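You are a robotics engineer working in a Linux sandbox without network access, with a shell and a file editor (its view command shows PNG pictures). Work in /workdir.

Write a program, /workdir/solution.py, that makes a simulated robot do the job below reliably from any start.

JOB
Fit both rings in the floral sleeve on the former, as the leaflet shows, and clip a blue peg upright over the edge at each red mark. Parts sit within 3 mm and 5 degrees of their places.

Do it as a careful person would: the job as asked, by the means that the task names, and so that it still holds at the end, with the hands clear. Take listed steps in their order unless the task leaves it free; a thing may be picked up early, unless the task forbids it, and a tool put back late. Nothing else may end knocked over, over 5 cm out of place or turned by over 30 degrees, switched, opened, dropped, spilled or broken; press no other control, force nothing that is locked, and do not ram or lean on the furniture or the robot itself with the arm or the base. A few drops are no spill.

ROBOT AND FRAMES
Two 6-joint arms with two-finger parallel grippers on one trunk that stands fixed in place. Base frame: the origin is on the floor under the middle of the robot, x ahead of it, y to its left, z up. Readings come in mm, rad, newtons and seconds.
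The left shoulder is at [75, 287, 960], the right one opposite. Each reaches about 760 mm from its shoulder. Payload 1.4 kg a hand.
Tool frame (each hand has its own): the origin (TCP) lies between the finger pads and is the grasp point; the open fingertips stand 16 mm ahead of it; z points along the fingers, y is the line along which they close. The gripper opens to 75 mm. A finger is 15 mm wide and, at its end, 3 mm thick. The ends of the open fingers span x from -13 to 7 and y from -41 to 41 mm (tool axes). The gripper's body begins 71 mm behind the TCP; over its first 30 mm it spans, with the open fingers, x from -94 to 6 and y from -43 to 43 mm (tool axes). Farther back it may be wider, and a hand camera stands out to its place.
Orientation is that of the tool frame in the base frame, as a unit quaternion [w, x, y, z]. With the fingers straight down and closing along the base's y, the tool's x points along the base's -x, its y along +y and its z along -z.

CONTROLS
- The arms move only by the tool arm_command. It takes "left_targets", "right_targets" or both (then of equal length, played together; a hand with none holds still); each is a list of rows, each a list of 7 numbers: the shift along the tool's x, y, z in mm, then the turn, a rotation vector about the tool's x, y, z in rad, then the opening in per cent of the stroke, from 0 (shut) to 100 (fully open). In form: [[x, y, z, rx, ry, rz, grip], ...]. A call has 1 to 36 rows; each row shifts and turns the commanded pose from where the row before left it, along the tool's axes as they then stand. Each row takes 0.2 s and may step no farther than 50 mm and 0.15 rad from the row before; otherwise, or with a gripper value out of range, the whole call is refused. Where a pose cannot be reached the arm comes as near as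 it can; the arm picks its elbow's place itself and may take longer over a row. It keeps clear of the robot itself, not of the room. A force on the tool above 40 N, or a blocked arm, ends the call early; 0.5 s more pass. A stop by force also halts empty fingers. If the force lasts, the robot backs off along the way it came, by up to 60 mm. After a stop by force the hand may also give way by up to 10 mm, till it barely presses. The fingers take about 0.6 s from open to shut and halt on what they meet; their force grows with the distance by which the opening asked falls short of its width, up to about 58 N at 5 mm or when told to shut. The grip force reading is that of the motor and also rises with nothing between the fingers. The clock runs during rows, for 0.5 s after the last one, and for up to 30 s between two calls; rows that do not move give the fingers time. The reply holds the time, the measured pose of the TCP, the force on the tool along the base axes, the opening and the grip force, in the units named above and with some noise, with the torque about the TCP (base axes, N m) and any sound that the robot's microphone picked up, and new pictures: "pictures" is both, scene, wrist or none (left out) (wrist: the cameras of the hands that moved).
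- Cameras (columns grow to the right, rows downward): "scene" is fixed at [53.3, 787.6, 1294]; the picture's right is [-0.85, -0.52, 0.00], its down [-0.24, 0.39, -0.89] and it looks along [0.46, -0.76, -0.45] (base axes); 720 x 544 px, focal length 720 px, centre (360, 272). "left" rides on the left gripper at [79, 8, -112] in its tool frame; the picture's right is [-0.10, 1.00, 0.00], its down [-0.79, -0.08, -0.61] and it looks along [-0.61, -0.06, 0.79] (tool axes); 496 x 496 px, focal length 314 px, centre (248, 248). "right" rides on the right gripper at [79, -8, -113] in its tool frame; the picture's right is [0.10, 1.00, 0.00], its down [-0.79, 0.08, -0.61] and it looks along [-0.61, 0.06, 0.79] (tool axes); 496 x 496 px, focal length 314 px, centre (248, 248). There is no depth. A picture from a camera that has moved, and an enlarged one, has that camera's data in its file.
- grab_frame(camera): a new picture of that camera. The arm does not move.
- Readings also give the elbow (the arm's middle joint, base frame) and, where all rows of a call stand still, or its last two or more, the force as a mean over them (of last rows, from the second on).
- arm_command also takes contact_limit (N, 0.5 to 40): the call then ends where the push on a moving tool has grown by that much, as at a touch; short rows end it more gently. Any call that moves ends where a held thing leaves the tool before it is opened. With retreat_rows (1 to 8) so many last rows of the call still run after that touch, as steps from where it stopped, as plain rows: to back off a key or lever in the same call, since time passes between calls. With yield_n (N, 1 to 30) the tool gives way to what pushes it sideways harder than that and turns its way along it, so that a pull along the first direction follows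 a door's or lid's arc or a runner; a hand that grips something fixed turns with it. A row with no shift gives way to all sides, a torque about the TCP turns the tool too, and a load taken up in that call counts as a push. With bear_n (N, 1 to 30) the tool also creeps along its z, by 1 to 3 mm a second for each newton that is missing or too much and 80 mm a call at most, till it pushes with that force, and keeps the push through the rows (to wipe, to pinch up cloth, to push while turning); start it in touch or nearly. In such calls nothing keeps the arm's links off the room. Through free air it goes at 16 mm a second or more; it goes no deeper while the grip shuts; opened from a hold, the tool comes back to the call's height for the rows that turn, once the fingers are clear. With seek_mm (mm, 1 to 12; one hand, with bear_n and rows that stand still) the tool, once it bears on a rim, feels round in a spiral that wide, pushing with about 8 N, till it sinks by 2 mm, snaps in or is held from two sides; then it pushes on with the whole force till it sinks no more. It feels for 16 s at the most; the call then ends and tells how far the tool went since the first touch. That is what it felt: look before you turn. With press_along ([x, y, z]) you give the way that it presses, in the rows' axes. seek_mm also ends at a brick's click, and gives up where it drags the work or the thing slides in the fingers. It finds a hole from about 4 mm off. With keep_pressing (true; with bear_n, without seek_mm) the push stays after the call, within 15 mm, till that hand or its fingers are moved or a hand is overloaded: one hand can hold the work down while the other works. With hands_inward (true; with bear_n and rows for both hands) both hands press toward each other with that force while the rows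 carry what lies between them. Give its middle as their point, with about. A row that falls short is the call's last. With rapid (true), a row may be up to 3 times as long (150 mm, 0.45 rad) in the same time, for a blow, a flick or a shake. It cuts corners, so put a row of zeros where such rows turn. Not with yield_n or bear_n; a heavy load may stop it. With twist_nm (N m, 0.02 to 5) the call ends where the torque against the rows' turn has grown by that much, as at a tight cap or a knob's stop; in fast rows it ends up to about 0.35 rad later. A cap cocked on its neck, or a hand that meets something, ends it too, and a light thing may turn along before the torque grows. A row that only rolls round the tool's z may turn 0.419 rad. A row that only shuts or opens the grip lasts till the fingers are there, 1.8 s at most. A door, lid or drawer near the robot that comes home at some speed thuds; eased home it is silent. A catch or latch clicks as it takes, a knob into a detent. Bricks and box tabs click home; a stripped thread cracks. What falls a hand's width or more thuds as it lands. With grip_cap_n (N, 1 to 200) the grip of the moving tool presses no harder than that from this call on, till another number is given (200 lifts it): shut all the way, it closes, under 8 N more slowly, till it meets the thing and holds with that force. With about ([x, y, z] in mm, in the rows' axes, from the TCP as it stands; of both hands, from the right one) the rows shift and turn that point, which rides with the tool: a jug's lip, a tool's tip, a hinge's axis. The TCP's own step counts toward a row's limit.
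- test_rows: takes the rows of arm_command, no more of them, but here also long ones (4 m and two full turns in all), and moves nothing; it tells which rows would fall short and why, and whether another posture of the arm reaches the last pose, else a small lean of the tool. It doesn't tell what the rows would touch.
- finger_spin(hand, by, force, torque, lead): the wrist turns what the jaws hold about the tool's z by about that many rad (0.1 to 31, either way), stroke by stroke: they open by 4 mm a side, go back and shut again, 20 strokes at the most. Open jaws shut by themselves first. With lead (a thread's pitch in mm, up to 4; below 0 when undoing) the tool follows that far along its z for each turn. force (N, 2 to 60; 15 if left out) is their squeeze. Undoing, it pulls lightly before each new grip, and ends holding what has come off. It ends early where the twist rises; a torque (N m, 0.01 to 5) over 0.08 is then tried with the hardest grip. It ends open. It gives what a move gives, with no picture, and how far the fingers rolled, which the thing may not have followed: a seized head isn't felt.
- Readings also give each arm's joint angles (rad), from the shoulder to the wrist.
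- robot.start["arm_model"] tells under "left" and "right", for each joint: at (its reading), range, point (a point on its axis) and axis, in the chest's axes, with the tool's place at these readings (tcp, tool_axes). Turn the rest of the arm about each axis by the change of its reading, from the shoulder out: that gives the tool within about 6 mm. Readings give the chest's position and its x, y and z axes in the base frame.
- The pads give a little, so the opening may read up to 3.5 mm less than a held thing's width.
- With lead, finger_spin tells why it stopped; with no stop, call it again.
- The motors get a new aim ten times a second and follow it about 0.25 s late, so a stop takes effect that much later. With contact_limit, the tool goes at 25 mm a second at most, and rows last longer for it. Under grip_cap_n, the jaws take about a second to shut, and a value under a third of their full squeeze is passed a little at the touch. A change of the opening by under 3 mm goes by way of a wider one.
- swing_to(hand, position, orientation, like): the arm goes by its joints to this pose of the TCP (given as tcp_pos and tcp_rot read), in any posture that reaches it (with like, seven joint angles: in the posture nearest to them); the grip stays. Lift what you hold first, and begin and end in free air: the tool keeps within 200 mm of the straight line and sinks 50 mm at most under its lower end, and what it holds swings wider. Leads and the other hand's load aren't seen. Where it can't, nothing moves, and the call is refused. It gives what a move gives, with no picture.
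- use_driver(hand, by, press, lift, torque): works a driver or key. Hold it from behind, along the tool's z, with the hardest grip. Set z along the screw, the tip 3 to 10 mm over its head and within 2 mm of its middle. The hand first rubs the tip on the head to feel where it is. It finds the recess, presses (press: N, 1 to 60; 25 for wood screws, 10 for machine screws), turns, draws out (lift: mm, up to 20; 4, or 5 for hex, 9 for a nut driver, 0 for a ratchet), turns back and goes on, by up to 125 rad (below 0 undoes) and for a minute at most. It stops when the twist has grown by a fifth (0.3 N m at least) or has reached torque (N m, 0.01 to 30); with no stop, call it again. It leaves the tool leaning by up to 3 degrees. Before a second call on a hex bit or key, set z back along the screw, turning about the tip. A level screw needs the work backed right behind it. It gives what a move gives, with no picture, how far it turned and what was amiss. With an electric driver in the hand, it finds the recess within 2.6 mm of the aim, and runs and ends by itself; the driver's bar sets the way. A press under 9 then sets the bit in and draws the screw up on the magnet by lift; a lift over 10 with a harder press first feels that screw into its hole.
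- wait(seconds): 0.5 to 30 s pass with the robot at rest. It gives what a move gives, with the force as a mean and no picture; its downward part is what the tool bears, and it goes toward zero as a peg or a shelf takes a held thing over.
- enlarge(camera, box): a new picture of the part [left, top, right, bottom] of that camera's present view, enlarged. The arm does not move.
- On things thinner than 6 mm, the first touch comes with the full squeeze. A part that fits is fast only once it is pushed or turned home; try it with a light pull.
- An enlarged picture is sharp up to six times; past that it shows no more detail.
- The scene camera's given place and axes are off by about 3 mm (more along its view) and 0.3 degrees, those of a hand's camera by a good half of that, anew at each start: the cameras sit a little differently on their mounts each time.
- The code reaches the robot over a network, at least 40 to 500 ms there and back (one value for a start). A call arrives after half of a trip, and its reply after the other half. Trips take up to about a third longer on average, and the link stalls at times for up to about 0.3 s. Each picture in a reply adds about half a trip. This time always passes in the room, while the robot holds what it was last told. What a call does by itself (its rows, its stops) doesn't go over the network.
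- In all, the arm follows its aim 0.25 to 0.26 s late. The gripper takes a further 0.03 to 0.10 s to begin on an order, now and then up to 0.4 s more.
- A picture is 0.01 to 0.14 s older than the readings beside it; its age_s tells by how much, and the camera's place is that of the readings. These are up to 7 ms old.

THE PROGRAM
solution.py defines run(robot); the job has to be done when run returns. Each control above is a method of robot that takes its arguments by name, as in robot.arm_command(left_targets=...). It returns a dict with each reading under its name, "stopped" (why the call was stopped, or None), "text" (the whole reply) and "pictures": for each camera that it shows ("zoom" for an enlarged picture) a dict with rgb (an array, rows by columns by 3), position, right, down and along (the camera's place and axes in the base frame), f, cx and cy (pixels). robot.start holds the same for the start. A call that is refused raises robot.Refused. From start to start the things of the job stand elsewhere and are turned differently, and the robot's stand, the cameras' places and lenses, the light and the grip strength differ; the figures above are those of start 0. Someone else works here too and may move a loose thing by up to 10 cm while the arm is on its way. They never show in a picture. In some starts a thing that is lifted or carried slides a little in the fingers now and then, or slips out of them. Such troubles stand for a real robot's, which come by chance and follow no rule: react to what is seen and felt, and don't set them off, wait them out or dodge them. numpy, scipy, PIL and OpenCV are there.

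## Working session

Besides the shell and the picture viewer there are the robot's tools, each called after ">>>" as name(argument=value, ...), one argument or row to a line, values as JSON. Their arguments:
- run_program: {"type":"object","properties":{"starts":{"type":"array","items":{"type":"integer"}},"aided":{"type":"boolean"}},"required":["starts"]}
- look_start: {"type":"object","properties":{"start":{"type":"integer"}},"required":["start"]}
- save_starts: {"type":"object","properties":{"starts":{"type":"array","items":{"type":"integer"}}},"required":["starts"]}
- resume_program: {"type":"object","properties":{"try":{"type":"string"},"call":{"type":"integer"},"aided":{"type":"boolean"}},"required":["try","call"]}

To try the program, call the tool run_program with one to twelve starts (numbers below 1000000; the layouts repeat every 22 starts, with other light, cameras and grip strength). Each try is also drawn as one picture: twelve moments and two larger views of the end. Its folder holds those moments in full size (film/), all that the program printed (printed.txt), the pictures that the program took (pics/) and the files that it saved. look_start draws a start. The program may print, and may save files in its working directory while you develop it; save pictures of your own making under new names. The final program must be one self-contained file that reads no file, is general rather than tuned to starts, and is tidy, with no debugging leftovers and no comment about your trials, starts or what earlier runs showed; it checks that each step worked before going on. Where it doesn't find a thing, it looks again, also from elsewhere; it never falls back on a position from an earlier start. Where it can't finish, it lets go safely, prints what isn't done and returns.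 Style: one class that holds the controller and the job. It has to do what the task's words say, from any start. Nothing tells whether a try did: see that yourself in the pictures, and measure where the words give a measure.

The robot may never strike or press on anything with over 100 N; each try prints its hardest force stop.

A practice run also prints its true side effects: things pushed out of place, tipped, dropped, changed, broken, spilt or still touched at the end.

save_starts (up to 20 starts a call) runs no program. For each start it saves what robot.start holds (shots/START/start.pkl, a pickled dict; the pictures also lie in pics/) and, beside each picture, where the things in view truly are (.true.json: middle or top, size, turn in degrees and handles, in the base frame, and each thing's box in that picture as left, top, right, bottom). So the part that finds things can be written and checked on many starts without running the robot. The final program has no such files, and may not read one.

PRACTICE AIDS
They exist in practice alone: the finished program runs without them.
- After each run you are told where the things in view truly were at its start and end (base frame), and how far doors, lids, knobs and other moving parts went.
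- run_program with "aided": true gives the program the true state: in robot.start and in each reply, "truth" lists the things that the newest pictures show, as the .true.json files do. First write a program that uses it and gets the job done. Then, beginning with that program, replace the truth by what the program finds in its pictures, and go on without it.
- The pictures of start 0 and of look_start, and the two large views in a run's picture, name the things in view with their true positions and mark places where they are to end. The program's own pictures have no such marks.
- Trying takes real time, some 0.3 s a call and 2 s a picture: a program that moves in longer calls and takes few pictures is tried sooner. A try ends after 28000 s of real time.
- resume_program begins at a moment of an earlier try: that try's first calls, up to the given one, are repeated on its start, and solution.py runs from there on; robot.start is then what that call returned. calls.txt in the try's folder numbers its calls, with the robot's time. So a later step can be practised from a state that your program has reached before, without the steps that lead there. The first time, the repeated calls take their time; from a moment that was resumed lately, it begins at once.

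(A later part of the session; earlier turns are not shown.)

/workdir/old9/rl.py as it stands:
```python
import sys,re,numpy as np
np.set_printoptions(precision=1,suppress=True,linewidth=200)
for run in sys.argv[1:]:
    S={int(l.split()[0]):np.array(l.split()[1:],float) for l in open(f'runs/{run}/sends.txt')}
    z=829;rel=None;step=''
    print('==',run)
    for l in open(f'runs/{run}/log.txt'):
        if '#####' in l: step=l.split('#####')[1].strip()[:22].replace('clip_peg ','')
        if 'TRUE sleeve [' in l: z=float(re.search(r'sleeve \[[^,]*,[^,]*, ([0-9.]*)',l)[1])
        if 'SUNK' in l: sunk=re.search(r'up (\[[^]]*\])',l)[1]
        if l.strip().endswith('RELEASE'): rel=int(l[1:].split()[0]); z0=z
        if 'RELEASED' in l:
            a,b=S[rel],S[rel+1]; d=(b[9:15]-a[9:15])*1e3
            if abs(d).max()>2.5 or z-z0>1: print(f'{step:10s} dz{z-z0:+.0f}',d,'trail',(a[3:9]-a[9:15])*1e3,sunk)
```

```bash
cd /workdir && cat rl.py && python3 rl.py '054_start75' | cut -c1-200 | head -30; awk '/clip_peg right 7/{f=1} f{print; n++} n>125{exit}' runs/054_start75/log.txt | grep -v "settled\| L[0-9]*[lr] \|refit\|peg error" | cut -c1-150
```

```text
import glob,re,sys,numpy as np
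num=lambda s:[float(x) for x in re.findall(r'-?\d+\.?\d*',s)]
for f in sorted(glob.glob(f'/workdir/runs/{sys.argv[1]}/log.txt')):
    out=[]; clip=False; z=None
    for l in open(f):
        b=l.split('] ',1)[-1]
        if '#####' in b and 'press' not in b: clip='clip' in b; h=b.split()[2][0] if clip else ''
        if b.startswith('SUNK'): z=num(b)[2]
        if b.startswith('placed spoked') and clip: v=num(b); out.append('%s%.1f'%(h,v[3]))
    if len(out)>=3: print(f[14:-8],' '.join(out[:9]))
054_start75 r2.0 r1.5 r1.2 r0.8 r0.9 r1.6 r4.6 r4.7
[260 t287] ##### clip_peg right 7
[260 t287] fetch right 5 36.0 -85.0
[261 t287] TRUE sleeve [584.0, -109.0, 830.0] ring [ 584. -108.  889.] 4:-1.5 5:-3.5 6:-1.5
[264 t294] straddled [-1.52  0.65 -0.71]
[265 t294] HEARD thud lift_peg rise follow play send
[265 t296] grip 6.8 53.1
[266 t296] TRUE sleeve [584.0, -109.0, 830.0] ring [ 584. -108.  889.] 4:-1.5 5:-3.5 6:-1.5 7:+37.5
[270 t303] TRUE sleeve [584.0, -109.0, 830.0] ring [ 584. -108.  889.] 4:-1.5 5:-3.5 6:-1.5 7:+19.5
[271 t304] TRUE sleeve [584.0, -109.0, 830.0] ring [ 584. -108.  889.] 4:-1.5 5:-3.5 6:-1.5 7:+20.5
[272 t305] TRUE sleeve [584.0, -109.0, 830.0] ring [ 584. -108.  889.] 4:-1.5 5:-3.5 6:-1.5 7:+21.5
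[275 t307] ## hold down
[278 t312] press place left -85.41 34.43 54.94 10.48
[280 t314] TRUE sleeve [584.0, -109.0, 830.0] ring [ 584. -108.  889.] 4:-1.5 5:-3.5 6:-2.5 7:+0.5
[280 t316] SUNK right ahead,side,up [-0.3 -0.3  1.8] [ 0.2 -0.6 -0.2] spare 65 trail [-0. -9. -0. -5. -0.  1.]
[281 t316] TRUE sleeve [584.0, -109.0, 830.0] ring [ 584. -108.  889.] 4:-1.5 5:-3.5 6:-2.5 7:+25.5
[282 t317] TRUE sleeve [584.0, -109.0, 830.0] ring [ 584. -108.  889.] 4:-1.5 5:-3.5 6:-2.5 7:+16.5
[285 t319] TRUE sleeve [584.0, -109.0, 830.0] ring [ 584. -108.  889.] 4:-1.5 5:-3.5 6:-2.5 7:+17.5
[286 t320] TRUE sleeve [584.0, -109.0, 830.0] ring [ 584. -108.  889.] 4:-1.5 5:-3.5 6:-2.5 7:+21.5
[287 t321] TRUE sleeve [584.0, -109.0, 830.0] ring [ 584. -108.  889.] 4:-1.5 5:-3.5 6:-2.5 7:+20.5
[288 t322] TRUE sleeve [584.0, -109.0, 830.0] ring [ 584. -108.  889.] 4:-1.5 5:-2.5 6:-2.5 7:-0.5
[288 t324] LEVERS 4:10.9 5:11.0 6:11.1 | seat_peg sink follow play
[288 t324] SUNK right ahead,side,up [ 1.  -0.5  1.4] [ 0.  -0.4 -0.2] spare 63 trail [  2. -12.   5.  -5.   1.   0.]
[289 t324] TRUE sleeve [584.0, -109.0, 830.0] ring [ 584. -108.  889.] 4:-1.5 5:-2.5 6:-1.5 7:+23.5
[289 t325] LEVERS 4:10.9 5:10.9 6:11.1 | seat_peg rise follow play
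[290 t325] TRUE sleeve [584.0, -109.0, 830.0] ring [ 584. -108.  889.] 4:-1.5 5:-2.5 6:-1.5 7:+20.5
[293 t327] TRUE sleeve [584.0, -109.0, 830.0] ring [ 584. -108.  889.] 4:-1.5 5:-2.5 6:-1.5 7:-2.5
[293 t329] LEVERS 4:10.9 5:10.9 6:11.0 | seat_peg sink follow play
[293 t329] SUNK right ahead,side,up [ 1.1 -1.  -1.1] [ 0.2 -0.3 -0.2] spare 64 trail [ -1. -19.  11.  -8.   1.   2.]
[294 t329] TRUE sleeve [584.0, -109.0, 830.0] ring [ 584. -108.  889.] 4:-1.5 5:-2.5 6:-1.5 7:+21.5
[295 t331] TRUE sleeve [584.0, -109.0, 830.0] ring [ 584. -108.  889.] 4:-1.5 5:-2.5 6:-1.5 7:+18.5
[298 t332] TRUE sleeve [584.0, -109.0, 830.0] ring [ 584. -108.  889.] 4:-1.5 5:-2.5 6:-1.5 7:-2.5
[298 t335] SUNK right ahead,side,up [-0.1 -0.9 -0.6] [0.  0.2 0.1] spare 62 trail [ -1. -16.   6.  -8.   0.   0.]
[299 t335] TRUE sleeve [584.0, -110.0, 830.0] ring [ 585. -108.  889.] 4:-1.5 5:-3.5 6:-2.5 7:-2.5
[299 t336] LEVERS 4:10.8 5:10.8 6:11.1 | attempt clip_peg release_peg touch_edge
[299 t336] bearing left 3 3 [ 0.2  2.7 -1.8] F [1.1, -0.6, 1.6]
[300 t336] TRUE sleeve [585.0, -109.0, 830.0] ring [ 584. -108.  889.] 4:-1.5 5:-2.5 6:-1.5 7:-2.5
[300 t341] LEVERS 4:11.3 5:11.0 6:10.6 7:12.2 | clip_peg release_peg let_go bear_down
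[301 t343] LEVERS 4:11.3 5:10.9 6:10.6 7:12.2 | lift_off go follow play
[305 t348] shade moved [-0.5   0.71  1.42] [-0.12 -0.21  0.  ] 0.81
[306 t348] RISE 0.83 0.24
[306 t348] placed spoked [-0.01  0.88  0.86] 0.78 233 0.91
[306 t348] placed sleeve [0.25 0.01 0.83] 0.24 119 0.82
[306 t348] peg placed 7 [-0.93 -0.3  -0.36] [ 2.42 -3.85  0.59] 89 0.21
[311 t353] straddled [-1.32  1.19 -5.19]
[314 t355] TRUE sleeve [584.0, -109.0, 830.0] ring [ 584. -108.  889.] 4:-1.5 5:-2.5 6:-1.5 7:+19.5
[314 t356] LEVERS 4:10.7 5:10.7 6:11.0 | lift_peg rise follow play
[314 t356] grip 6.0 52.8
[315 t356] TRUE sleeve [584.0, -109.0, 830.0] ring [ 584. -108.  889.] 4:-1.5 5:-2.5 6:-1.5 7:+32.5
[319 t359] TRUE sleeve [584.0, -109.0, 830.0] ring [ 584. -108.  889.] 4:-1.5 5:-2.5 6:-1.5 7:+22.5
[320 t360] TRUE sleeve [584.0, -109.0, 830.0] ring [ 584. -108.  889.] 4:-1.5 5:-2.5 6:-1.5 7:+17.5
[321 t361] TRUE sleeve [584.0, -109.0, 830.0] ring [ 584. -108.  889.] 4:-1.5 5:-2.5 6:-1.5 7:+18.5
[322 t362] TRUE sleeve [584.0, -109.0, 830.0] ring [ 584. -108.  889.] 4:-1.5 5:-2.5 6:-1.5 7:+19.5
[326 t364] TRUE sleeve [584.0, -109.0, 830.0] ring [ 584. -108.  889.] 4:-1.5 5:-2.5 6:-1.5 7:+21.5
[328 t366] ## hold down
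[331 t371] WIDE
[331 t371] press place left -85.45 35.79 53.47 10.65
[334 t374] TRUE sleeve [584.0, -109.0, 830.0] ring [ 584. -108.  889.] 4:-1.5 5:-2.5 6:-1.5 7:-1.5
[334 t376] LEVERS 4:10.7 5:10.7 6:10.9 | seat_peg sink follow play
[334 t376] SUNK right ahead,side,up [-0.  -1.1  0.2] [ 0.5 -1.  -0.4] spare 93 trail [ -0. -15.   7.  -8.   1.   3.]
[335 t376] TRUE sleeve [584.0, -110.0, 830.0] ring [ 584. -108.  889.] 4:-1.5 5:-2.5 6:-1.5 7:-1.5
[335 t378] bearing left 3 3 [-0.1  1.5 -0.6] F [0.8, 0.2, 3.1]
[336 t378] TRUE sleeve [585.0, -109.0, 830.0] ring [ 584. -108.  889.] 4:-1.5 5:-2.5 6:-1.5 7:-1.5
[336 t382] LEVERS 4:11.2 5:10.8 6:10.5 7:11.8 | clip_peg release_peg let_go bear_down
[337 t382] TRUE sleeve [585.0, -109.0, 830.0] ring [ 584. -108.  889.] 4:-1.5 5:-2.5 6:-1.5 7:-0.5
[337 t384] LEVERS 4:11.1 5:10.8 6:10.5 7:11.8 | lift_off go follow play
[341 t389] shade moved [-0.8  -3.15  2.74] [-0.78  1.   -0.  ] 0.63
[342 t389] RISE 1.26 0.39
[342 t389] placed spoked [-0.34  0.79  1.06] 0.86 228 0.93
[342 t389] placed sleeve [-0.29 -0.45  1.26] 0.39 97 0.87
[342 t389] peg placed 7 [-0.57 -0.28  1.13] [ 1.01 -2.83  1.05] 92 0.25
```

```bash
cd /workdir && awk '/^\[342 /{f=1} f{print; n++} /^\[414 /{exit}' runs/054_start75/log.txt | grep -v "settled\|refit\|peg error" | cut -c1-170; grep "^\[30[56] \|^\[34[12] " runs/054_start75/log.txt | grep " L[0-9]" | cut -c1-170
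```

```text
[342 t389]   L123r sc0.58 [-0.2 -0.3 -0.3][-0.  -0.  -0.1] board:176/0.85 former:174/0.83 sleeve:97/0.87 spoked:228/0.93 8:67/0.75 7:47/0.51 6:48/0.69 5:92/0.25
[342 t389]   L124r sc0.62 [ 0.3 -1.1 -0.3][ 0.   0.2 -0.3] board:177/0.85 former:174/0.87 sleeve:97/0.88 spoked:227/0.91 8:67/0.79 7:49/0.63 6:40/0.80 5:79/0.33
[342 t389] RISE 1.26 0.39
[342 t389] placed spoked [-0.34  0.79  1.06] 0.86 228 0.93
[342 t389] placed sleeve [-0.29 -0.45  1.26] 0.39 97 0.87
[342 t389] peg placed 7 [-0.57 -0.28  1.13] [ 1.01 -2.83  1.05] 92 0.25
[342 t389] ##### turn_former right 0 2.79
[342 t389] turn right 0 -160.02 160.0 42.0
[345 t393]   L125r sc0.61 [ 0.2 -0.5 -0.1][ 0.1 -0.   0. ] board:36/0.97 former:183/0.79 sleeve:201/0.91 spoked:245/0.83 8:41/0.66 7:1/0.00 6:26/0.88 5:46/0.26
[346 t396] SUNK right ahead,side,up [-0.5 -0.1 -0.9] [-0.2 -3.1 -0.3] spare 134 trail [ -0. -19.  11. -12.   3.   3.]
[350 t398] TRUE sleeve [584.0, -109.0, 830.0] ring [ 584. -108.  889.] 4:-0.5 5:-2.5 6:-1.5 7:-0.5
[350 t399] LEVERS 4:11.1 5:10.7 6:10.5 7:11.7 | run attempt turn_former set_grip
[350 t399] grip 17.8 53.1
[351 t399] TRUE sleeve [583.0, -110.0, 830.0] ring [ 583. -109.  889.] 3:-0.5 4:-2.5 5:-1.5 6:-0.5
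[351 t402] LEVERS 4:11.0 5:10.7 6:10.4 7:11.6 | attempt turn_former follow play
[352 t403] LEVERS 4:11.0 5:10.6 6:10.4 7:11.5 | turn_former rise follow play
[354 t404]   L126l sc0.68 [-0.1  0.1 -0.3][ 0. -0. -0.] board:160/0.97 former:263/0.88 sleeve:232/0.90 spoked:235/0.80
[354 t404]   L127l sc0.66 [ 0.   0.1 -0.2][ 0.  0. -0.] board:160/0.97 former:273/0.88 sleeve:249/0.84 spoked:215/0.77
[354 t404]   L128l sc0.53 [-0.  -0.  -0.2][ 0.  0. -0.] board:160/0.97 former:270/0.59 sleeve:254/0.83 spoked:230/0.43
[354 t404]   L129l sc0.55 [-0.   0.2 -0.2][-0.  0. -0.] board:160/0.97 former:270/0.62 sleeve:241/0.87 spoked:249/0.51
[354 t404]   L130l sc0.58 [-0.1  0.3 -0.3][-0. -0. -0.] board:158/0.97 former:203/0.66 sleeve:236/0.89 spoked:249/0.57
[354 t404]   L131l sc0.68 [0.1 0.2 0. ][0.  0.1 0. ] board:160/0.98 former:267/0.89 sleeve:232/0.94 spoked:237/0.83 8:53/0.96 7:52/1.00 6:48/0.71 5:55/0.40
[354 t404] turned former [-1.02  0.86 -0.  ] 159.49 158.8
[354 t404] placed spoked [0.22 0.52 0.93] 1.21 237 0.83
[354 t404] placed sleeve [-0.59  0.83  1.92] 0.13 232 0.94
[354 t404] ##### turn_former left 0 2.09
[355 t404] TRUE sleeve [583.0, -110.0, 830.0] ring [ 583. -109.  889.] 4:-0.5 5:-2.5 6:-1.5 7:-0.5
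[355 t409] LEVERS 7:11.5 | stand_by travel follow play
[355 t409] turn left 0 159.49 120.0 52.0
[356 t412] LEVERS 4:11.0 5:10.6 6:10.4 7:11.5 | turn_former travel follow play
[358 t413]   L132l sc0.60 [ 0.4  0.7 -0.4][0. 0. 0.] board:106/0.97 former:158/0.73 sleeve:170/0.85 spoked:251/0.85 8:49/0.92 7:12/0.58 6:43/0.53 5:49/0.31
[360 t416] SUNK left ahead,side,up [0.7 0.5 2.9] [ 0.2 -0.5  0.2] spare 41 trail [  0. -16.  20. -23.  -1.  -2.]
[362 t417] TRUE sleeve [583.0, -109.0, 830.0] ring [ 583. -108.  889.] 4:-0.5 5:-1.5 6:-1.5 7:-0.5
[362 t418] LEVERS 4:10.9 5:10.6 6:10.4 7:11.5 | run attempt turn_former set_grip
[362 t418] grip 18.0 53.2
[363 t418] TRUE sleeve [584.0, -109.0, 830.0] ring [ 585. -109.  889.] 3:-0.5 4:-1.5 5:-1.5 6:-0.5
[363 t420] LEVERS 4:10.9 5:10.5 6:10.4 7:11.3 | attempt turn_former follow play
[364 t420] TRUE sleeve [584.0, -109.0, 830.0] ring [ 585. -109.  889.] 3:-0.5 4:-1.5 5:-0.5 6:-0.5
[364 t422] LEVERS 4:10.8 5:10.5 6:10.3 7:11.3 | turn_former rise follow play
[366 t423]   L133r sc0.64 [-0.   0.9 -0.6][-0.   0.   0.1] board:97/0.91 former:320/0.86 sleeve:247/0.88 spoked:292/0.80
[366 t423]   L134r sc0.63 [-0.   0.5 -0.4][-0.  0.  0.] board:97/0.91 former:319/0.85 sleeve:244/0.87 spoked:289/0.83 8:46/0.61 7:37/0.76 6:26/0.50 5:77/0.45
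[366 t423] turned former [-0.47  0.08 -0.  ] 119.1 118.67
[366 t423] placed spoked [0.68 0.63 1.53] 1.64 289 0.83
[366 t423] placed sleeve [-0.69 -1.2   1.64] 0.21 244 0.87
[366 t423] ##### clip_peg right 8
[367 t423] TRUE sleeve [584.0, -109.0, 830.0] ring [ 585. -109.  889.] 4:-0.5 5:-1.5 6:-0.5 7:-0.5
[367 t426] fetch right 4 44.0 -85.0
[370 t434]   L135r sc0.66 [-0.4 -0.7 -0.7][-0.1 -0.   0.1] board:147/0.79 4:46/0.91
[371 t435] straddled [-0.57 -1.38  0.78]
[372 t435] HEARD thud lift_peg rise follow play send
[372 t436] grip 7.2 53.2
[373 t436] TRUE sleeve [584.0, -109.0, 830.0] ring [ 585. -109.  889.] 4:-0.5 5:-1.5 6:-0.5 7:-0.5 8:+35.5
[373 t442] LEVERS 5:10.5 6:10.3 7:11.1 | bring_peg travel follow play
[375 t443]   L136r sc0.59 [ 0.3 -1.2  0.6][-0.1 -0.2 -0. ] board:25/1.00 former:73/0.73 sleeve:67/0.73 spoked:205/0.91 8:26/0.54 7:82/0.91 6:58/0.55 5:46/0.39
[375 t443]   L137r sc0.64 [-1.9 -0.7  1.1][-0.  -0.5 -0. ] board:25/1.00 former:73/0.70 sleeve:69/0.80 spoked:204/0.91 8:25/1.00 7:81/0.94 6:59/0.76 5:46/0.37
[375 t443]   L137r sc0.51 [1.3 1.7 1.7][ 3.5 -0.8 -1.2] load:68/0.71
[376 t443]   L138l sc0.66 [-0.1 -1.3  0.1][-0.  -0.  -0.1] board:90/0.90 former:232/0.85 sleeve:203/0.89 spoked:306/0.91 8:40/0.95 7:22/0.77 6:42/0.55 5:43/0.44
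[376 t443]   L138l sc0.68 [-0.9 -0.3  0.7][-0.2  0.8 -2.1] load:46/0.87
[377 t443] TRUE sleeve [584.0, -109.0, 830.0] ring [ 585. -109.  889.] 4:-0.5 5:-1.5 6:-0.5 7:-0.5 8:+18.5
[378 t445] TRUE sleeve [584.0, -109.0, 830.0] ring [ 585. -109.  889.] 4:-0.5 5:-1.5 6:-0.5 7:-0.5 8:+22.5
[380 t446] TRUE sleeve [584.0, -109.0, 830.0] ring [ 585. -109.  889.] 4:-0.5 5:-1.5 6:-0.5 7:-0.5 8:+21.5
[381 t447]   L139r sc0.60 [ 0.3 -0.2 -0.4][ 0.1 -0.  -0. ] board:26/1.00 former:85/0.80 sleeve:75/0.75 spoked:209/0.90 8:16/0.69 7:70/0.97 6:58/0.62 5:55/0.33
[381 t447]   L139r sc0.53 [0.2 0.1 0. ][0.3 0.1 0.1] load:74/0.65
[382 t447]   L140l sc0.67 [0.2 0.  0. ][-0.   0.   0.1] board:81/0.93 former:223/0.85 sleeve:184/0.92 spoked:293/0.91 8:4/1.00 7:7/0.57 6:41/0.56 5:43/0.44
[382 t447]   L140l sc0.70 [ 0.  -0.1  0.3][-0.2  0.4 -0.3] load:47/0.91
[383 t447] TRUE sleeve [584.0, -109.0, 830.0] ring [ 585. -109.  889.] 4:-0.5 5:-1.5 6:-0.5 7:+0.5 8:-1.5
[383 t450] LEVERS 5:10.4 6:10.3 7:11.0 | seat_peg sink follow play
[383 t450] SUNK right ahead,side,up [-0.  -1.7 -0.1] [-0.1  0.3  0.4] spare 36 trail [  1. -13.   1.  -8.  -3.   4.]
[384 t450] TRUE sleeve [584.0, -110.0, 830.0] ring [ 585. -109.  889.] 4:+5.5 5:-1.5 6:-0.5 7:-0.5 8:-1.5
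[384 t451] LEVERS 5:10.9 6:10.2 7:10.4 8:12.3 | clip_peg release_peg let_go set_grip
[385 t452] LEVERS 5:10.9 6:10.2 7:10.3 8:12.1 | release_peg rise follow play
[386 t452] TRUE sleeve [584.0, -110.0, 830.0] ring [ 585. -109.  889.] 4:+4.5 5:-1.5 6:-0.5 7:-0.5 8:-0.5
[386 t453] LEVERS 5:10.9 6:10.2 7:10.1 8:12.0 | run attempt clip_peg find_rise
[387 t453]   L141l sc0.66 [0.2 0.1 0.2][0.  0.1 0. ] board:170/0.96 former:260/0.90 0:369/0.75
[387 t453] shade moved [-0.59  0.26  0.62] [-0.05  0.22  0.  ] 0.75
[387 t453]   L142l sc0.69 [0.  0.2 0. ][0. 0. 0.] board:170/0.97 former:282/0.88 sleeve:225/0.96 spoked:260/0.88 8:3/0.33 6:49/0.82 5:44/0.30 4:50/0.88
[388 t453]   L143r sc0.53 [-0.   0.1 -0.2][ 0.1 -0.   0.1] board:27/1.00 former:103/0.70 sleeve:79/0.77 spoked:217/0.88 8:20/0.35 7:68/0.88 6:60/0.65 5:46/0.43 4:84/0.19
[388 t453]   L144r sc0.55 [-1.  -0.1 -0.3][ 0.2 -0.2  0.2] board:27/1.00 former:101/0.74 sleeve:76/0.72 spoked:213/0.86 8:20/0.35 7:66/0.82 6:61/0.77 5:47/0.43 4:89/0.26
[388 t453] RISE 1.51 0.45
[388 t453] placed spoked [0.96 0.57 0.68] 1.56 217 0.88
[388 t453] placed sleeve [-0.52  0.06  1.51] 0.45 79 0.77
[388 t453] peg placed 8 [-1.93  2.31 -0.51] [-2.54 -3.67  0.72] 84 0.19
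[391 t456]   L145r sc0.54 [ 0.3 -0.4 -0.5][0.  0.  0.1] board:26/1.00 former:95/0.73 sleeve:74/0.81 spoked:225/0.86 8:11/0.45 7:65/0.83 6:60/0.60 5:49/0.45 4:89/0.22
[391 t456]   L146r sc0.56 [-1.5 -0.6 -0.6][ 0.1 -0.4  0.3] board:26/1.00 former:96/0.74 sleeve:75/0.83 spoked:226/0.85 8:11/0.45 7:60/0.83 6:61/0.84 5:45/0.40 4:90/0.26
[392 t456]   L147r sc0.59 [-0.1 -0.1 -0.1][ 0.  -0.   0.1] board:26/1.00 former:95/0.76 sleeve:65/0.78 spoked:220/0.88 8:11/0.45 7:65/0.82 6:60/0.67 5:36/0.14 4:72/0.69
[392 t456]   L148r sc0.60 [-2.2 -0.1  0. ][ 0.2 -0.4  0.4] board:26/1.00 former:95/0.75 sleeve:66/0.74 spoked:220/0.89 8:11/0.45 7:63/0.84 6:62/0.85 5:40/0.20 4:70/0.66
[393 t459] straddled [-1.64  4.12 -2.47]
[396 t460] TRUE sleeve [584.0, -109.0, 830.0] ring [ 585. -109.  889.] 4:+4.5 5:-1.5 6:-0.5 7:-0.5 8:+23.5
[396 t462] LEVERS 5:10.3 6:10.2 7:10.3 | lift_peg rise follow play
[396 t462] grip 6.8 52.6
[397 t462] TRUE sleeve [584.0, -109.0, 830.0] ring [ 585. -109.  889.] 4:+4.5 5:-1.5 6:-0.5 7:-0.5 8:+41.5
[397 t463] LEVERS 5:10.3 6:10.2 7:10.1 | bring_peg travel follow play
[399 t464]   L149r sc0.58 [-0.   0.3 -0.2][ 0.  -0.1  0.1] board:25/1.00 former:43/0.74 sleeve:62/0.71 spoked:159/0.87 8:14/0.64 7:84/0.67 6:60/0.77 5:55/0.40
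[399 t464]   L150r sc0.62 [-0.9  0.1  0.7][ 0.2 -0.1  0.2] board:24/1.00 former:43/0.74 sleeve:61/0.80 spoked:159/0.89 8:14/0.64 7:77/0.70 6:60/0.85 5:51/0.29
[399 t464]   L150r sc0.44 [0.4 0.3 0.3][ 2.3 -0.   0.4] load:64/0.55
[400 t464]   L151l sc0.66 [ 0.4  0.2 -0.2][-0.   0.1  0. ] board:92/0.91 former:232/0.82 sleeve:206/0.89 spoked:318/0.89 8:51/0.90 7:12/0.50 6:41/0.76 5:44/0.25
[400 t464]   L151l sc0.71 [ 1.6  1.4 -0.6][-1.6  2.8  1.4] load:44/0.93
[401 t464] TRUE sleeve [584.0, -109.0, 830.0] ring [ 585. -109.  889.] 4:+4.5 5:-1.5 6:-0.5 7:-0.5 8:+22.5
[403 t467]   L152r sc0.58 [ 0.2 -0.6 -0.3][-0.1  0.  -0. ] board:24/1.00 former:85/0.75 sleeve:73/0.71 spoked:224/0.84 8:18/0.39 7:71/0.76 6:60/0.75 5:46/0.35
[403 t467]   L153r sc0.59 [-1.2 -0.4  0.2][-0.  -0.1  0.1] board:24/1.00 former:85/0.80 sleeve:74/0.70 spoked:223/0.87 8:18/0.44 7:64/0.94 6:61/0.84 5:52/0.10
[403 t467]   L153r sc0.46 [ 0.3 -0.1  1. ][1.9 1.2 0.6] load:74/0.62
[404 t467]   L154l sc0.66 [0.3 0.4 0. ][-0.  0.  0.] board:92/0.95 former:221/0.84 sleeve:194/0.86 spoked:311/0.88 8:20/0.85 7:22/0.64 6:41/0.76 5:43/0.26
[404 t467]   L154l sc0.65 [-0.1 -0.   0.1][-0.2  0.5  0.1] load:47/0.79
[405 t467] TRUE sleeve [584.0, -109.0, 830.0] ring [ 585. -109.  889.] 4:+4.5 5:-1.5 6:-0.5 7:-0.5 8:+21.5
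[406 t469] TRUE sleeve [584.0, -109.0, 830.0] ring [ 585. -109.  889.] 4:+4.5 5:-1.5 6:-0.5 7:-0.5 8:+20.5
[408 t471]   L155l sc0.65 [0.1 0.4 0. ][-0. -0.  0.] board:77/0.91 former:220/0.86 sleeve:180/0.85 spoked:281/0.87 8:2/0.00 7:20/0.60 6:52/0.87 5:44/0.25
[408 t471]   L155l sc0.69 [ 0.1 -0.1  0. ][-0.1  0.2 -0.1] load:48/0.88
[409 t471] TRUE sleeve [584.0, -109.0, 830.0] ring [ 585. -109.  889.] 4:+4.5 5:-1.5 6:-0.5 7:+0.5 8:-0.5
[409 t473] LEVERS 5:10.2 6:10.2 7:9.7 | seat_peg sink follow play
[409 t473] SUNK right ahead,side,up [-0.6 -1.8  0.7] [ 0.2 -0.   0.2] spare 58 trail [  1. -11.   1.  -9.  -2.   7.]
[410 t473] TRUE sleeve [584.0, -110.0, 830.0] ring [ 585. -109.  889.] 4:+5.5 5:-1.5 6:-0.5 7:+0.5 8:+0.5
[410 t474] LEVERS 5:10.6 6:10.1 7:9.3 8:11.3 | clip_peg release_peg let_go set_grip
[411 t474] TRUE sleeve [583.0, -109.0, 829.0] ring [ 584. -110.  890.] 4:+4.5 5:-1.5 6:+0.5 7:+3.5 8:+4.5
[411 t475] LEVERS 5:9.7 6:10.4 7:7.4 8:7.9 | release_peg rise follow play
[412 t476] LEVERS 5:9.7 6:10.4 7:7.4 8:7.8 | run attempt clip_peg find_rise
[413 t476]   L156l sc0.62 [-0.   0.3  0.3][0. 0. 0.] board:169/0.96 former:293/0.91 0:392/0.67
[413 t476] shade moved [-0.83  0.11 -0.82] [ 0.01 -0.43 -0.  ] 0.67
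[413 t476]   L157l sc0.60 [0.3 1.1 0.2][-0.   0.1  0.1] board:170/0.94 former:292/0.89 sleeve:224/0.88 spoked:271/0.80 8:2/0.50 7:24/0.62 6:50/0.78 5:48/0.42 4:48/0.12
[414 t476]   L158r sc0.50 [-0.2  0.9 -0.1][-0.1  0.   0.1] board:23/1.00 former:102/0.84 sleeve:63/0.71 spoked:219/0.80 8:26/0.46 7:66/0.85 6:59/0.54 5:42/0.10 4:73/0.18
[305 t348]   L107l sc0.66 [-0.3 -1.1 -0.1][ 0.1 -0.  -0.2] board:165/0.97 former:212/0.79 0:445/0.81
[305 t348]   L108l sc0.70 [-0.1 -1.2 -0.6][ 0.1  0.  -0.1] board:166/0.98 former:185/0.81 sleeve:243/0.92 spoked:288/0.86 8:54/0.98 7:43/0.88 6:59/0.81 5:49/0.86
[306 t348]   L109r sc0.58 [ 0.  -0.3  0. ][-0. -0. -0.] board:206/0.82 former:225/0.84 sleeve:119/0.82 spoked:233/0.91 8:82/0.73 7:48/0.48 6:47/0.74 5:89/0.21
[306 t348]   L110r sc0.61 [-0.6 -1.1  0.1][ 0.   0.  -0.1] board:206/0.80 former:226/0.85 sleeve:119/0.86 spoked:234/0.92 8:80/0.78 7:51/0.71 6:41/0.83 5:89/0.43
[341 t389]   L121l sc0.56 [-0.5  0.   0.3][ 0.1 -0.1 -0.1] board:168/0.97 former:222/0.74 0:492/0.63
[341 t389]   L122l sc0.69 [-0.5 -0.2 -0.1][ 0.1 -0.1 -0.1] board:166/0.98 former:188/0.81 sleeve:255/0.91 spoked:292/0.85 8:54/0.98 7:43/0.86 6:60/0.82 5:57/0.79
[342 t389]   L123r sc0.58 [-0.2 -0.3 -0.3][-0.  -0.  -0.1] board:176/0.85 former:174/0.83 sleeve:97/0.87 spoked:228/0.93 8:67/0.75 7:47/0.51 6:48/0.69 5:92/0.25
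[342 t389]   L124r sc0.62 [ 0.3 -1.1 -0.3][ 0.   0.2 -0.3] board:177/0.85 former:174/0.87 sleeve:97/0.88 spoked:227/0.91 8:67/0.79 7:49/0.63 6:40/0.80 5:79/0.33
```

```bash
cd /workdir && for d in runs/05[34]_start*; do echo -n "${d#runs/} "; grep -m1 "plan [0-9]" $d/log.txt | cut -d']' -f2 | tr '\n' ' '; awk '/TRUE/{match($0,/ring \[[^]]*\]/); r=substr($0,RSTART,RLENGTH); n=split(r,a," "); z=a[n]} /peg placed/{if(c++<10) printf "%s(%s) ", substr(z,3,1), $NF}' $d/log.txt; echo; done; python3 rl.py '054*'
```

```text
053_start31  plan 160.0 120.0 right 8(0.86) 8(0.67) 8(0.87) 8(0.84) 8(0.83) 8(0.82) 8(0.84) 8(0.64) 9(0.66) 8(0.87) 
053_start36  plan 160.0 125.0 right 8(0.8) 8(0.86) 8(0.91) 8(0.9) 8(0.76) 8(0.67) 8(0.7) 9(0.54) 9(0.84) 8(0.93) 
053_start38  plan 200.0 120.0 left 8(0.59) 8(0.76) 8(0.59) 8(0.8) 8(0.78) 8(0.62) 8(0.65) 8(0.46) 8(0.47) 8(0.75) 
053_start44  plan 200.0 120.0 left 8(0.86) 8(0.78) 8(0.98) 8(0.91) 8(0.74) 8(0.83) 8(0.87) 8(0.57) 9(0.79) 8(0.82) 
053_start45  plan 170.0 125.0 right 0(0.83) 8(0.83) 8(0.88) 8(0.92) 8(0.98) 8(0.89) 8(0.69) 8(0.73) 8(0.58) 9(0.62) 
053_start47  plan 160.0 120.0 left 9(0.71) 8(0.74) 8(0.8) 9(0.21) 9(0.7) 9(0.65) 9(0.7) 9(0.58) 9(0.94) 9(0.27) 
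053_start52  plan 170.0 125.0 right 8(0.72) 8(0.67) 8(0.54) 8(0.44) 8(0.63) 8(0.76) 8(0.47) 8(0.49) 8(0.68) 9(0.4) 
053_start57  plan 170.0 120.0 left 8(0.73) 8(0.76) 8(0.77) 9(0.58) 8(0.51) 8(0.8) 8(0.82) 8(0.7) 8(0.67) 8(0.6) 
053_start62  plan 170.0 125.0 right 8(0.88) 8(0.85) 8(0.87) 8(0.92) 8(0.9) 8(0.79) 8(0.84) 8(0.63) 8(0.79) 8(0.86) 
053_start63  plan 170.0 120.0 left 8(0.86) 8(0.8) 8(0.98) 8(0.82) 8(0.8) 8(0.86) 8(0.86) 9(0.54) 9(0.67) 8(0.84) 
054_start47  plan 160.0 120.0 left 8(0.64) 8(0.75) 8(0.58) 9(0.52) 8(0.78) 8(0.74) 8(0.56) 9(0.58) 9(0.65) 8(0.81) 
054_start66  plan 200.0 120.0 left 8(0.91) 8(0.84) 8(0.79) 8(0.84) 8(0.8) 8(0.81) 8(0.85) 8(0.83) 9(0.66) 9(0.64) 
054_start67  plan 170.0 125.0 right 8(0.79) 8(0.87) 8(0.96) 8(0.91) 8(0.9) 8(0.74) 8(0.62) 9(0.56) 9(0.58) 8(0.95) 
054_start68  plan 190.0 120.0 left 8(0.86) 8(0.7) 8(0.86) 8(0.84) 8(0.78) 8(0.83) 8(0.68) 8(0.66) 8(0.51) 8(0.89) 
054_start69  plan 160.0 120.0 left 8(0.66) 8(0.86) 8(0.77) 9(0.77) 8(0.63) 8(0.68) 8(0.85) 8(0.82) 9(0.65) 9(0.78) 
054_start70  plan 170.0 120.0 left 8(0.99) 8(0.86) 8(0.98) 9(0.88) 8(0.78) 8(0.88) 8(0.81) 8(0.57) 8(0.62) 8(0.8) 
054_start75  plan 160.0 120.0 right 9(0.58) 9(0.68) 9(0.53) 9(0.21) 9(0.25) 9(0.19) 0(0.18) 0(0.72) 0(0.74) 0(0.35) 
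054_start77  plan 200.0 120.0 left 8(0.66) 8(0.73) 8(0.64) 8(0.7) 8(0.59) 8(0.54) 8(0.56) 8(0.62) 8(0.85) 8(0.74) 
054_start78  plan 190.0 120.0 left 8(0.92) 8(0.63) 8(0.86) 9(0.9) 8(0.51) 8(0.74) 9(0.83) 9(0.57) 8(0.92) 8(0.93) 
054_start80  plan 160.0 125.0 right 8(0.88) 8(0.82) 8(0.86) 8(0.81) 8(0.78) 8(0.79) 8(0.81) 8(0.59) 9(0.73) 9(0.7) 
054_start83  plan 160.0 120.0 left 8(0.78) 8(0.81) 8(0.82) 8(0.6) 8(0.79) 8(0.81) 8(0.86) 9(0.64) 9(0.77) 8(0.83) 
054_start84  plan 170.0 125.0 right 8(0.89) 8(0.9) 8(0.9) 8(0.9) 8(0.74) 8(0.62) 8(0.67) 9(0.66) 9(0.76) 8(0.88) 
054_start47 r0.5 l0.3 r0.1 r0.3 l0.2 r0.3 r0.4 l0.5 r0.4
054_start66 r0.4 l0.5 r0.1 r0.2 l0.6 r0.3 r0.4 r0.4 l1.2
054_start67 r0.4 r0.4 r0.1 r0.1 r0.3 r0.3 r0.4 r0.6 r0.4
054_start68 r0.5 l0.3 r0.2 r0.3 l0.4 r0.3 r0.4 l0.6 r0.2
054_start69 r0.8 l0.1 r0.1 r0.8 l0.2 l0.0 r0.1 r0.5 l0.4
054_start70 r0.6 l0.3 r0.3 r0.3 l0.3 r0.2 r0.4 l0.6 r0.3
054_start75 r2.0 r1.5 r1.2 r0.8 r0.9 r1.6 r4.6 r4.7
054_start77 r0.3 l0.4 r0.1 r0.3 l0.2 r0.1 r0.3 l0.6 r0.4
054_start78 r0.6 l0.2 r0.2 r1.1 l0.2 r0.1 r0.7 l0.6 r0.5
054_start80 r0.2 r0.5 r0.1 r0.1 r0.1 r0.4 r0.3 r0.4 r0.4
054_start83 r0.5 l0.2 r0.3 r0.3 l0.3 r0.4 r0.6 l0.7 r0.4
054_start84 r0.4 r0.3 r0.3 r0.3 r0.3 r0.3 r0.5 r0.6 r0.3
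```

```bash
cd /workdir && for d in runs/05[134]_start*; do echo -n "${d#runs/} "; grep "placed spoked" $d/log.txt | head -3 | sed 's/.*placed spoked//' | awk '{printf "%s | ", $0}'; echo; done | cut -c1-170; awk '/fit_spoked_ring/{f=1} f{print} /peg placed/{exit}' runs/054_start75/log.txt | grep -v "settled\| L[0-9]*[lr] \|refit\|peg error" | cut -c1-150
```

```text
051_start26  [ 0.07 -0.01  0.25] 0.12 320 0.88 |  [ 0.01 -0.15  0.25] 0.12 262 0.86 |  [-0.07 -0.16  0.32] 0.27 201 0.93 | 
051_start28  [ 0.2  -0.03  0.18] 0.15 344 0.84 |  [-0.15  0.    0.34] 0.15 262 0.84 |  [-0.37 -0.02  0.59] 0.51 185 0.95 | 
051_start29  [ 0.12 -0.1   0.08] 0.22 291 0.85 |  [ 0.27 -0.3  -0.06] 0.09 305 0.9 |  [-0.21 -0.11  0.44] 0.4 190 0.92 | 
051_start32  [ 0.51 -0.37  0.06] 0.05 334 0.87 |  [ 0.11 -0.37  0.05] 0.1 270 0.81 |  [ 0.19 -0.11  0.2 ] 0.44 242 0.51 | 
051_start33  [-0.2   0.14  0.49] 0.16 279 0.86 |  [-0.28  0.24  0.57] 0.04 325 0.87 |  [-0.08 -0.15  0.86] 0.25 142 0.86 | 
051_start34  [-0.11 -0.01  0.29] 0.19 286 0.83 |  [-0.55  0.38  0.56] 0.17 278 0.86 |  [ 0.06 -0.01  0.17] 0.42 133 0.83 | 
051_start37  [0.03 0.   0.18] 0.15 310 0.85 |  [-0.21  0.09  0.37] 0.19 300 0.84 |  [-0.28 -0.2   0.69] 0.31 195 0.94 | 
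051_start46  [ 0.17 -0.05  0.16] 0.07 306 0.88 |  [ 0.14 -0.2   0.2 ] 0.18 296 0.87 |  [-0.03  0.08  0.42] 0.64 183 0.94 | 
053_start31  [0.   0.14 0.33] 0.17 344 0.88 |  [-0.18  0.14  0.34] 0.17 270 0.87 |  [ 0.17 -0.13  0.31] 0.46 221 0.89 | 
053_start36  [-0.3   0.27  0.44] 0.1 325 0.87 |  [-0.29  0.26  0.41] 0.16 219 0.81 |  [-0.28 -0.01  0.31] 0.37 163 0.92 | 
053_start38  [-0.26  0.16  0.48] 0.07 295 0.84 |  [-0.51  0.43  0.76] 0.14 316 0.85 |  [-0.24 -0.15  0.76] 0.48 158 0.85 | 
053_start44  [-0.25  0.13  0.43] 0.13 325 0.89 |  [ 0.01 -0.01  0.28] 0.07 322 0.89 |  [-0.11 -0.29  0.51] 0.48 201 0.95 | 
053_start45  [ 0.21 -0.08  0.15] 0.18 320 0.86 |  [-0.03 -0.12  0.3 ] 0.28 258 0.87 |  [-0.07 -0.2   1.05] 2.65 185 0.88 | 
053_start47  [ 0.09 -0.07  0.38] 0.06 345 0.89 |  [ 0.01 -0.21  0.28] 0.13 283 0.88 |  [ 0.52 -0.15  0.77] 1.95 238 0.98 | 
053_start52  [0.03 0.05 0.29] 0.17 329 0.85 |  [-0.35  0.19  0.5 ] 0.14 260 0.88 |  [-0.16 -0.08  0.65] 0.5 167 0.89 | 
053_start57  [ 0.45 -0.25  0.05] 0.12 308 0.89 |  [-0.15  0.05  0.48] 0.11 252 0.85 |  [-0.04 -0.08  0.48] 0.28 214 0.91 | 
053_start62  [0.19 0.04 0.49] 0.23 313 0.82 |  [ 0.04 -0.2   0.19] 0.12 246 0.83 |  [-0.16 -0.16  0.24] 0.34 165 0.93 | 
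053_start63  [ 0.3  -0.08  0.31] 0.05 328 0.88 |  [-0.07 -0.06  0.32] 0.09 274 0.83 |  [-0.23 -0.15  0.4 ] 0.22 211 0.97 | 
054_start47  [ 0.28 -0.26  0.09] 0.16 346 0.91 |  [-0.04 -0.14  0.3 ] 0.11 265 0.88 |  [ 0.23 -0.14  0.28] 0.5 248 0.95 | 
054_start66  [-0.04  0.03  0.39] 0.19 326 0.89 |  [-0.06  0.1   0.35] 0.19 316 0.85 |  [0.03 0.03 0.41] 0.41 198 0.94 | 
054_start67  [-0.01  0.11  0.34] 0.18 332 0.84 |  [-0.07 -0.13  0.24] 0.19 258 0.86 |  [-0.07 -0.05  0.31] 0.39 153 0.93 | 
054_start68  [0.   0.03 0.31] 0.12 300 0.86 |  [ 0.14 -0.14  0.2 ] 0.15 299 0.9 |  [0.12 0.09 0.5 ] 0.52 221 0.94 | 
054_start69  [-0.15  0.23  0.44] 0.05 352 0.83 |  [-0.06 -0.05  0.26] 0.12 275 0.85 |  [-0.19 -0.17  0.26] 0.77 228 0.87 | 
054_start70  [ 0.17 -0.07  0.14] 0.1 316 0.86 |  [-0.13  0.12  0.42] 0.1 259 0.85 |  [-0.28 -0.11  0.36] 0.62 175 0.94 | 
054_start75  [ 0.53 -0.32  0.09] 0.04 342 0.84 |  [-0.28  0.19  0.62] 0.16 275 0.78 |  [-0.4  -0.03  1.25] 1.96 220 0.93 | 
054_start77  [ 0.53 -0.02  1.59] 1.81 304 0.9 |  [-0.87 -0.    1.12] 0.81 326 0.84 |  [-0.36 -0.45  0.63] 0.27 143 0.78 | 
054_start78  [ 0.67 -0.49 -0.09] 0.07 277 0.79 |  [ 0.21 -0.39  0.16] 0.05 270 0.82 |  [-0.21 -0.22  0.37] 0.55 148 0.9 | 
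054_start80  [-0.31  0.33  0.47] 0.04 316 0.85 |  [-0.09  0.04  0.36] 0.19 236 0.84 |  [-0.28 -0.12  0.33] 0.23 159 0.86 | 
054_start83  [ 0.21 -0.05  0.29] 0.11 337 0.82 |  [-0.11 -0.06  0.3 ] 0.16 281 0.83 |  [ 0.28 -0.08  0.27] 0.53 247 0.95 | 
054_start84  [-0.07  0.08  0.36] 0.17 322 0.85 |  [-0.07  0.03  0.29] 0.14 267 0.84 |  [-0.22 -0.11  0.48] 0.36 157 0.94 | 
[80 t81] ##### fit_spoked_ring
[86 t90] hold 32.0 10.06 24 6.97
[95 t100] grip 37.8 53.0
[97 t101] TRUE sleeve [585.0, -111.0, 829.0] ring [ 579. -111.  925.] 
[101 t105] TRUE sleeve [585.0, -111.0, 829.0] ring [ 583. -112.  905.] 
[102 t107] TRUE sleeve [585.0, -111.0, 829.0] ring [ 582. -113.  896.] 
[103 t107] TRUE sleeve [585.0, -111.0, 829.0] ring [ 582. -111.  900.] 
[104 t108] TRUE sleeve [585.0, -111.0, 829.0] ring [ 584. -112.  902.] 
[105 t109] TRUE sleeve [585.0, -111.0, 829.0] ring [ 584. -113.  902.] 
[107 t110] lower [-0.26  1.32 -1.76] [ 0.13 -0.21  0.31]
[108 t110] TRUE sleeve [585.0, -111.0, 829.0] ring [ 583. -112.  898.] 
[110 t112] lower [-0.08  0.55  1.91] [ 0.14 -0.25 -0.06]
[111 t112] TRUE sleeve [585.0, -111.0, 829.0] ring [ 583. -112.  891.] 
[113 t115] seated [ 1.42  1.63 -3.19] [ 0.18 -0.19 -0.07]
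[114 t115] TRUE sleeve [585.0, -111.0, 829.0] ring [ 584. -112.  891.] 
[117 t118] seated [ 0.86  1.39 -3.31] [ 0.13 -0.01  0.24]
[118 t118] TRUE sleeve [585.0, -111.0, 829.0] ring [ 581. -113.  895.] 
[119 t119] TRUE sleeve [585.0, -111.0, 829.0] ring [ 585. -110.  900.] 
[120 t120] TRUE sleeve [585.0, -111.0, 829.0] ring [ 582. -111.  898.] 
[121 t121] TRUE sleeve [585.0, -111.0, 829.0] ring [ 583. -111.  899.] 
[124 t122] lower [0.9  0.03 0.66] [ 0.11 -0.39 -0.07]
[125 t122] TRUE sleeve [585.0, -111.0, 829.0] ring [ 583. -110.  891.] 
[127 t126] seated [ 1.17 -0.54 -2.94] [-0.27 -0.37 -0.16]
[128 t126] TRUE sleeve [585.0, -111.0, 829.0] ring [ 584. -110.  891.] 
[131 t128] seated [ 1.04 -0.53 -2.94] [-0.25 -0.35 -0.18]
[132 t128] TRUE sleeve [585.0, -111.0, 829.0] ring [ 583. -110.  899.] 
[133 t130] TRUE sleeve [585.0, -111.0, 829.0] ring [ 586. -110.  901.] 
[134 t131] TRUE sleeve [585.0, -111.0, 829.0] ring [ 582. -112.  899.] 
[135 t131] TRUE sleeve [585.0, -111.0, 829.0] ring [ 585. -110.  900.] 
[136 t132] TRUE sleeve [585.0, -111.0, 829.0] ring [ 583. -111.  899.] 
[137 t133] TRUE sleeve [585.0, -111.0, 829.0] ring [ 584. -111.  900.] 
[140 t135] lower [0.23 0.57 0.01] [ 0.39 -0.31  0.01]
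[141 t135] TRUE sleeve [585.0, -111.0, 829.0] ring [ 584. -110.  889.] 
[143 t138] seated [-0.6   0.18 -0.47] [-0.04  0.25 -0.01]
[144 t138] TRUE sleeve [585.0, -111.0, 829.0] ring [ 584. -110.  888.] 
[147 t141] placed spoked [ 0.53 -0.32  0.09] 0.04 342 0.84
[147 t141] plan 160.0 120.0 right
[147 t141] ##### turn_former right 2 2.79
[148 t143] turn right 2 239.93 160.0 42.0
[153 t150] SUNK right ahead,side,up [-0.5 -1.   1.4] [ 0.7 -0.5 -0. ] spare 73 trail [  2. -17.  11. -12.   1.   1.]
[154 t151] grip 17.9 52.9
[155 t151] TRUE sleeve [584.0, -111.0, 829.0] ring [ 585. -111.  888.] 
[158 t157] turned former [ 0.48 -0.25 -0.  ] -80.3 -80.39
[158 t157] placed spoked [-0.28  0.19  0.62] 0.16 275 0.78
[158 t157] placed sleeve [-0.9   0.66  1.13] 0.35 271 0.93
[158 t157] ##### clip_peg right 4
[158 t157] fetch right 8 44.0 -85.0
[162 t165] straddled [ 0.18  3.32 -3.08]
[165 t167] HEARD thud lift_peg rise follow play send
[165 t168] grip 6.3 53.6
[166 t168] TRUE sleeve [584.0, -111.0, 829.0] ring [ 585. -111.  888.] 4:+31.5
[170 t175] TRUE sleeve [584.0, -111.0, 829.0] ring [ 585. -111.  888.] 4:+20.5
[175 t179] TRUE sleeve [584.0, -111.0, 829.0] ring [ 585. -111.  888.] 4:+16.5
[176 t180] TRUE sleeve [584.0, -111.0, 829.0] ring [ 585. -111.  888.] 4:+18.5
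[179 t182] TRUE sleeve [584.0, -111.0, 829.0] ring [ 585. -110.  889.] 4:-3.5
[179 t184] SUNK right ahead,side,up [-0.1 -0.5  0.1] [0.2 0.2 0.3] spare 46 trail [ -3. -17.   9. -13.  -5.   1.]
[180 t184] TRUE sleeve [585.0, -111.0, 829.0] ring [ 584. -110.  889.] 4:-3.5
[180 t185] LEVERS 4:10.8 | clip_peg release_peg let_go set_grip
[183 t187] shade moved [-0.02  0.45  0.37] [ 0.3  -0.02  0.  ] 0.86
[184 t187] RISE 1.09 0.47
[184 t187] placed spoked [-0.4  -0.03  1.25] 1.96 220 0.93
[184 t187] placed sleeve [-0.76 -0.14  1.09] 0.47 83 0.66
[184 t187] peg placed 4 [-0.56  1.08 -0.62] [-1.39  0.5   2.66] 96 0.58
```

```bash
cd /workdir && cat > fp.py <<'E'
import glob,re,numpy as np
num=lambda s:[float(x) for x in re.findall(r'-?\d+\.?\d*',s)]
for f in sorted(glob.glob('/workdir/runs/05[0134]_*/log.txt')+glob.glob('/workdir/runs/04[6-9]_*/log.txt')):
    clip=False; sunk=[]; ring=sl=None
    for l in open(f):
        b=l.split('] ',1)[-1]
        if '##### clip_peg' in b: clip=True
        elif '##### turn' in b and clip: break
        if b.startswith('placed spoked'): r=num(b)
        if b.startswith('placed sleeve') and not clip: ring,sl=r,num(b)
        if b.startswith('peg error'): pe=num(b)[1:]
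        if b.startswith('SUNK') and clip: sunk.append(num(b)[:3])
        if b.startswith('peg placed') and clip and sunk:
            print(f[14:-8],'lean %.2f'%r[3],'***' if r[3]>1.1 else '   ','pe',pe[0],pe[4],'placed',num(b)[1:4],'sunk',sunk[-1],len(sunk)); sunk=[]
E
python3 fp.py
```

```text
Traceback (most recent call last):
  File "/workdir/fp.py", line 10, in <module>
    if b.startswith('placed sleeve') and not clip: ring,sl=r,num(b)
                                                           ^
NameError: name 'r' is not defined. Did you mean: 're'?
```

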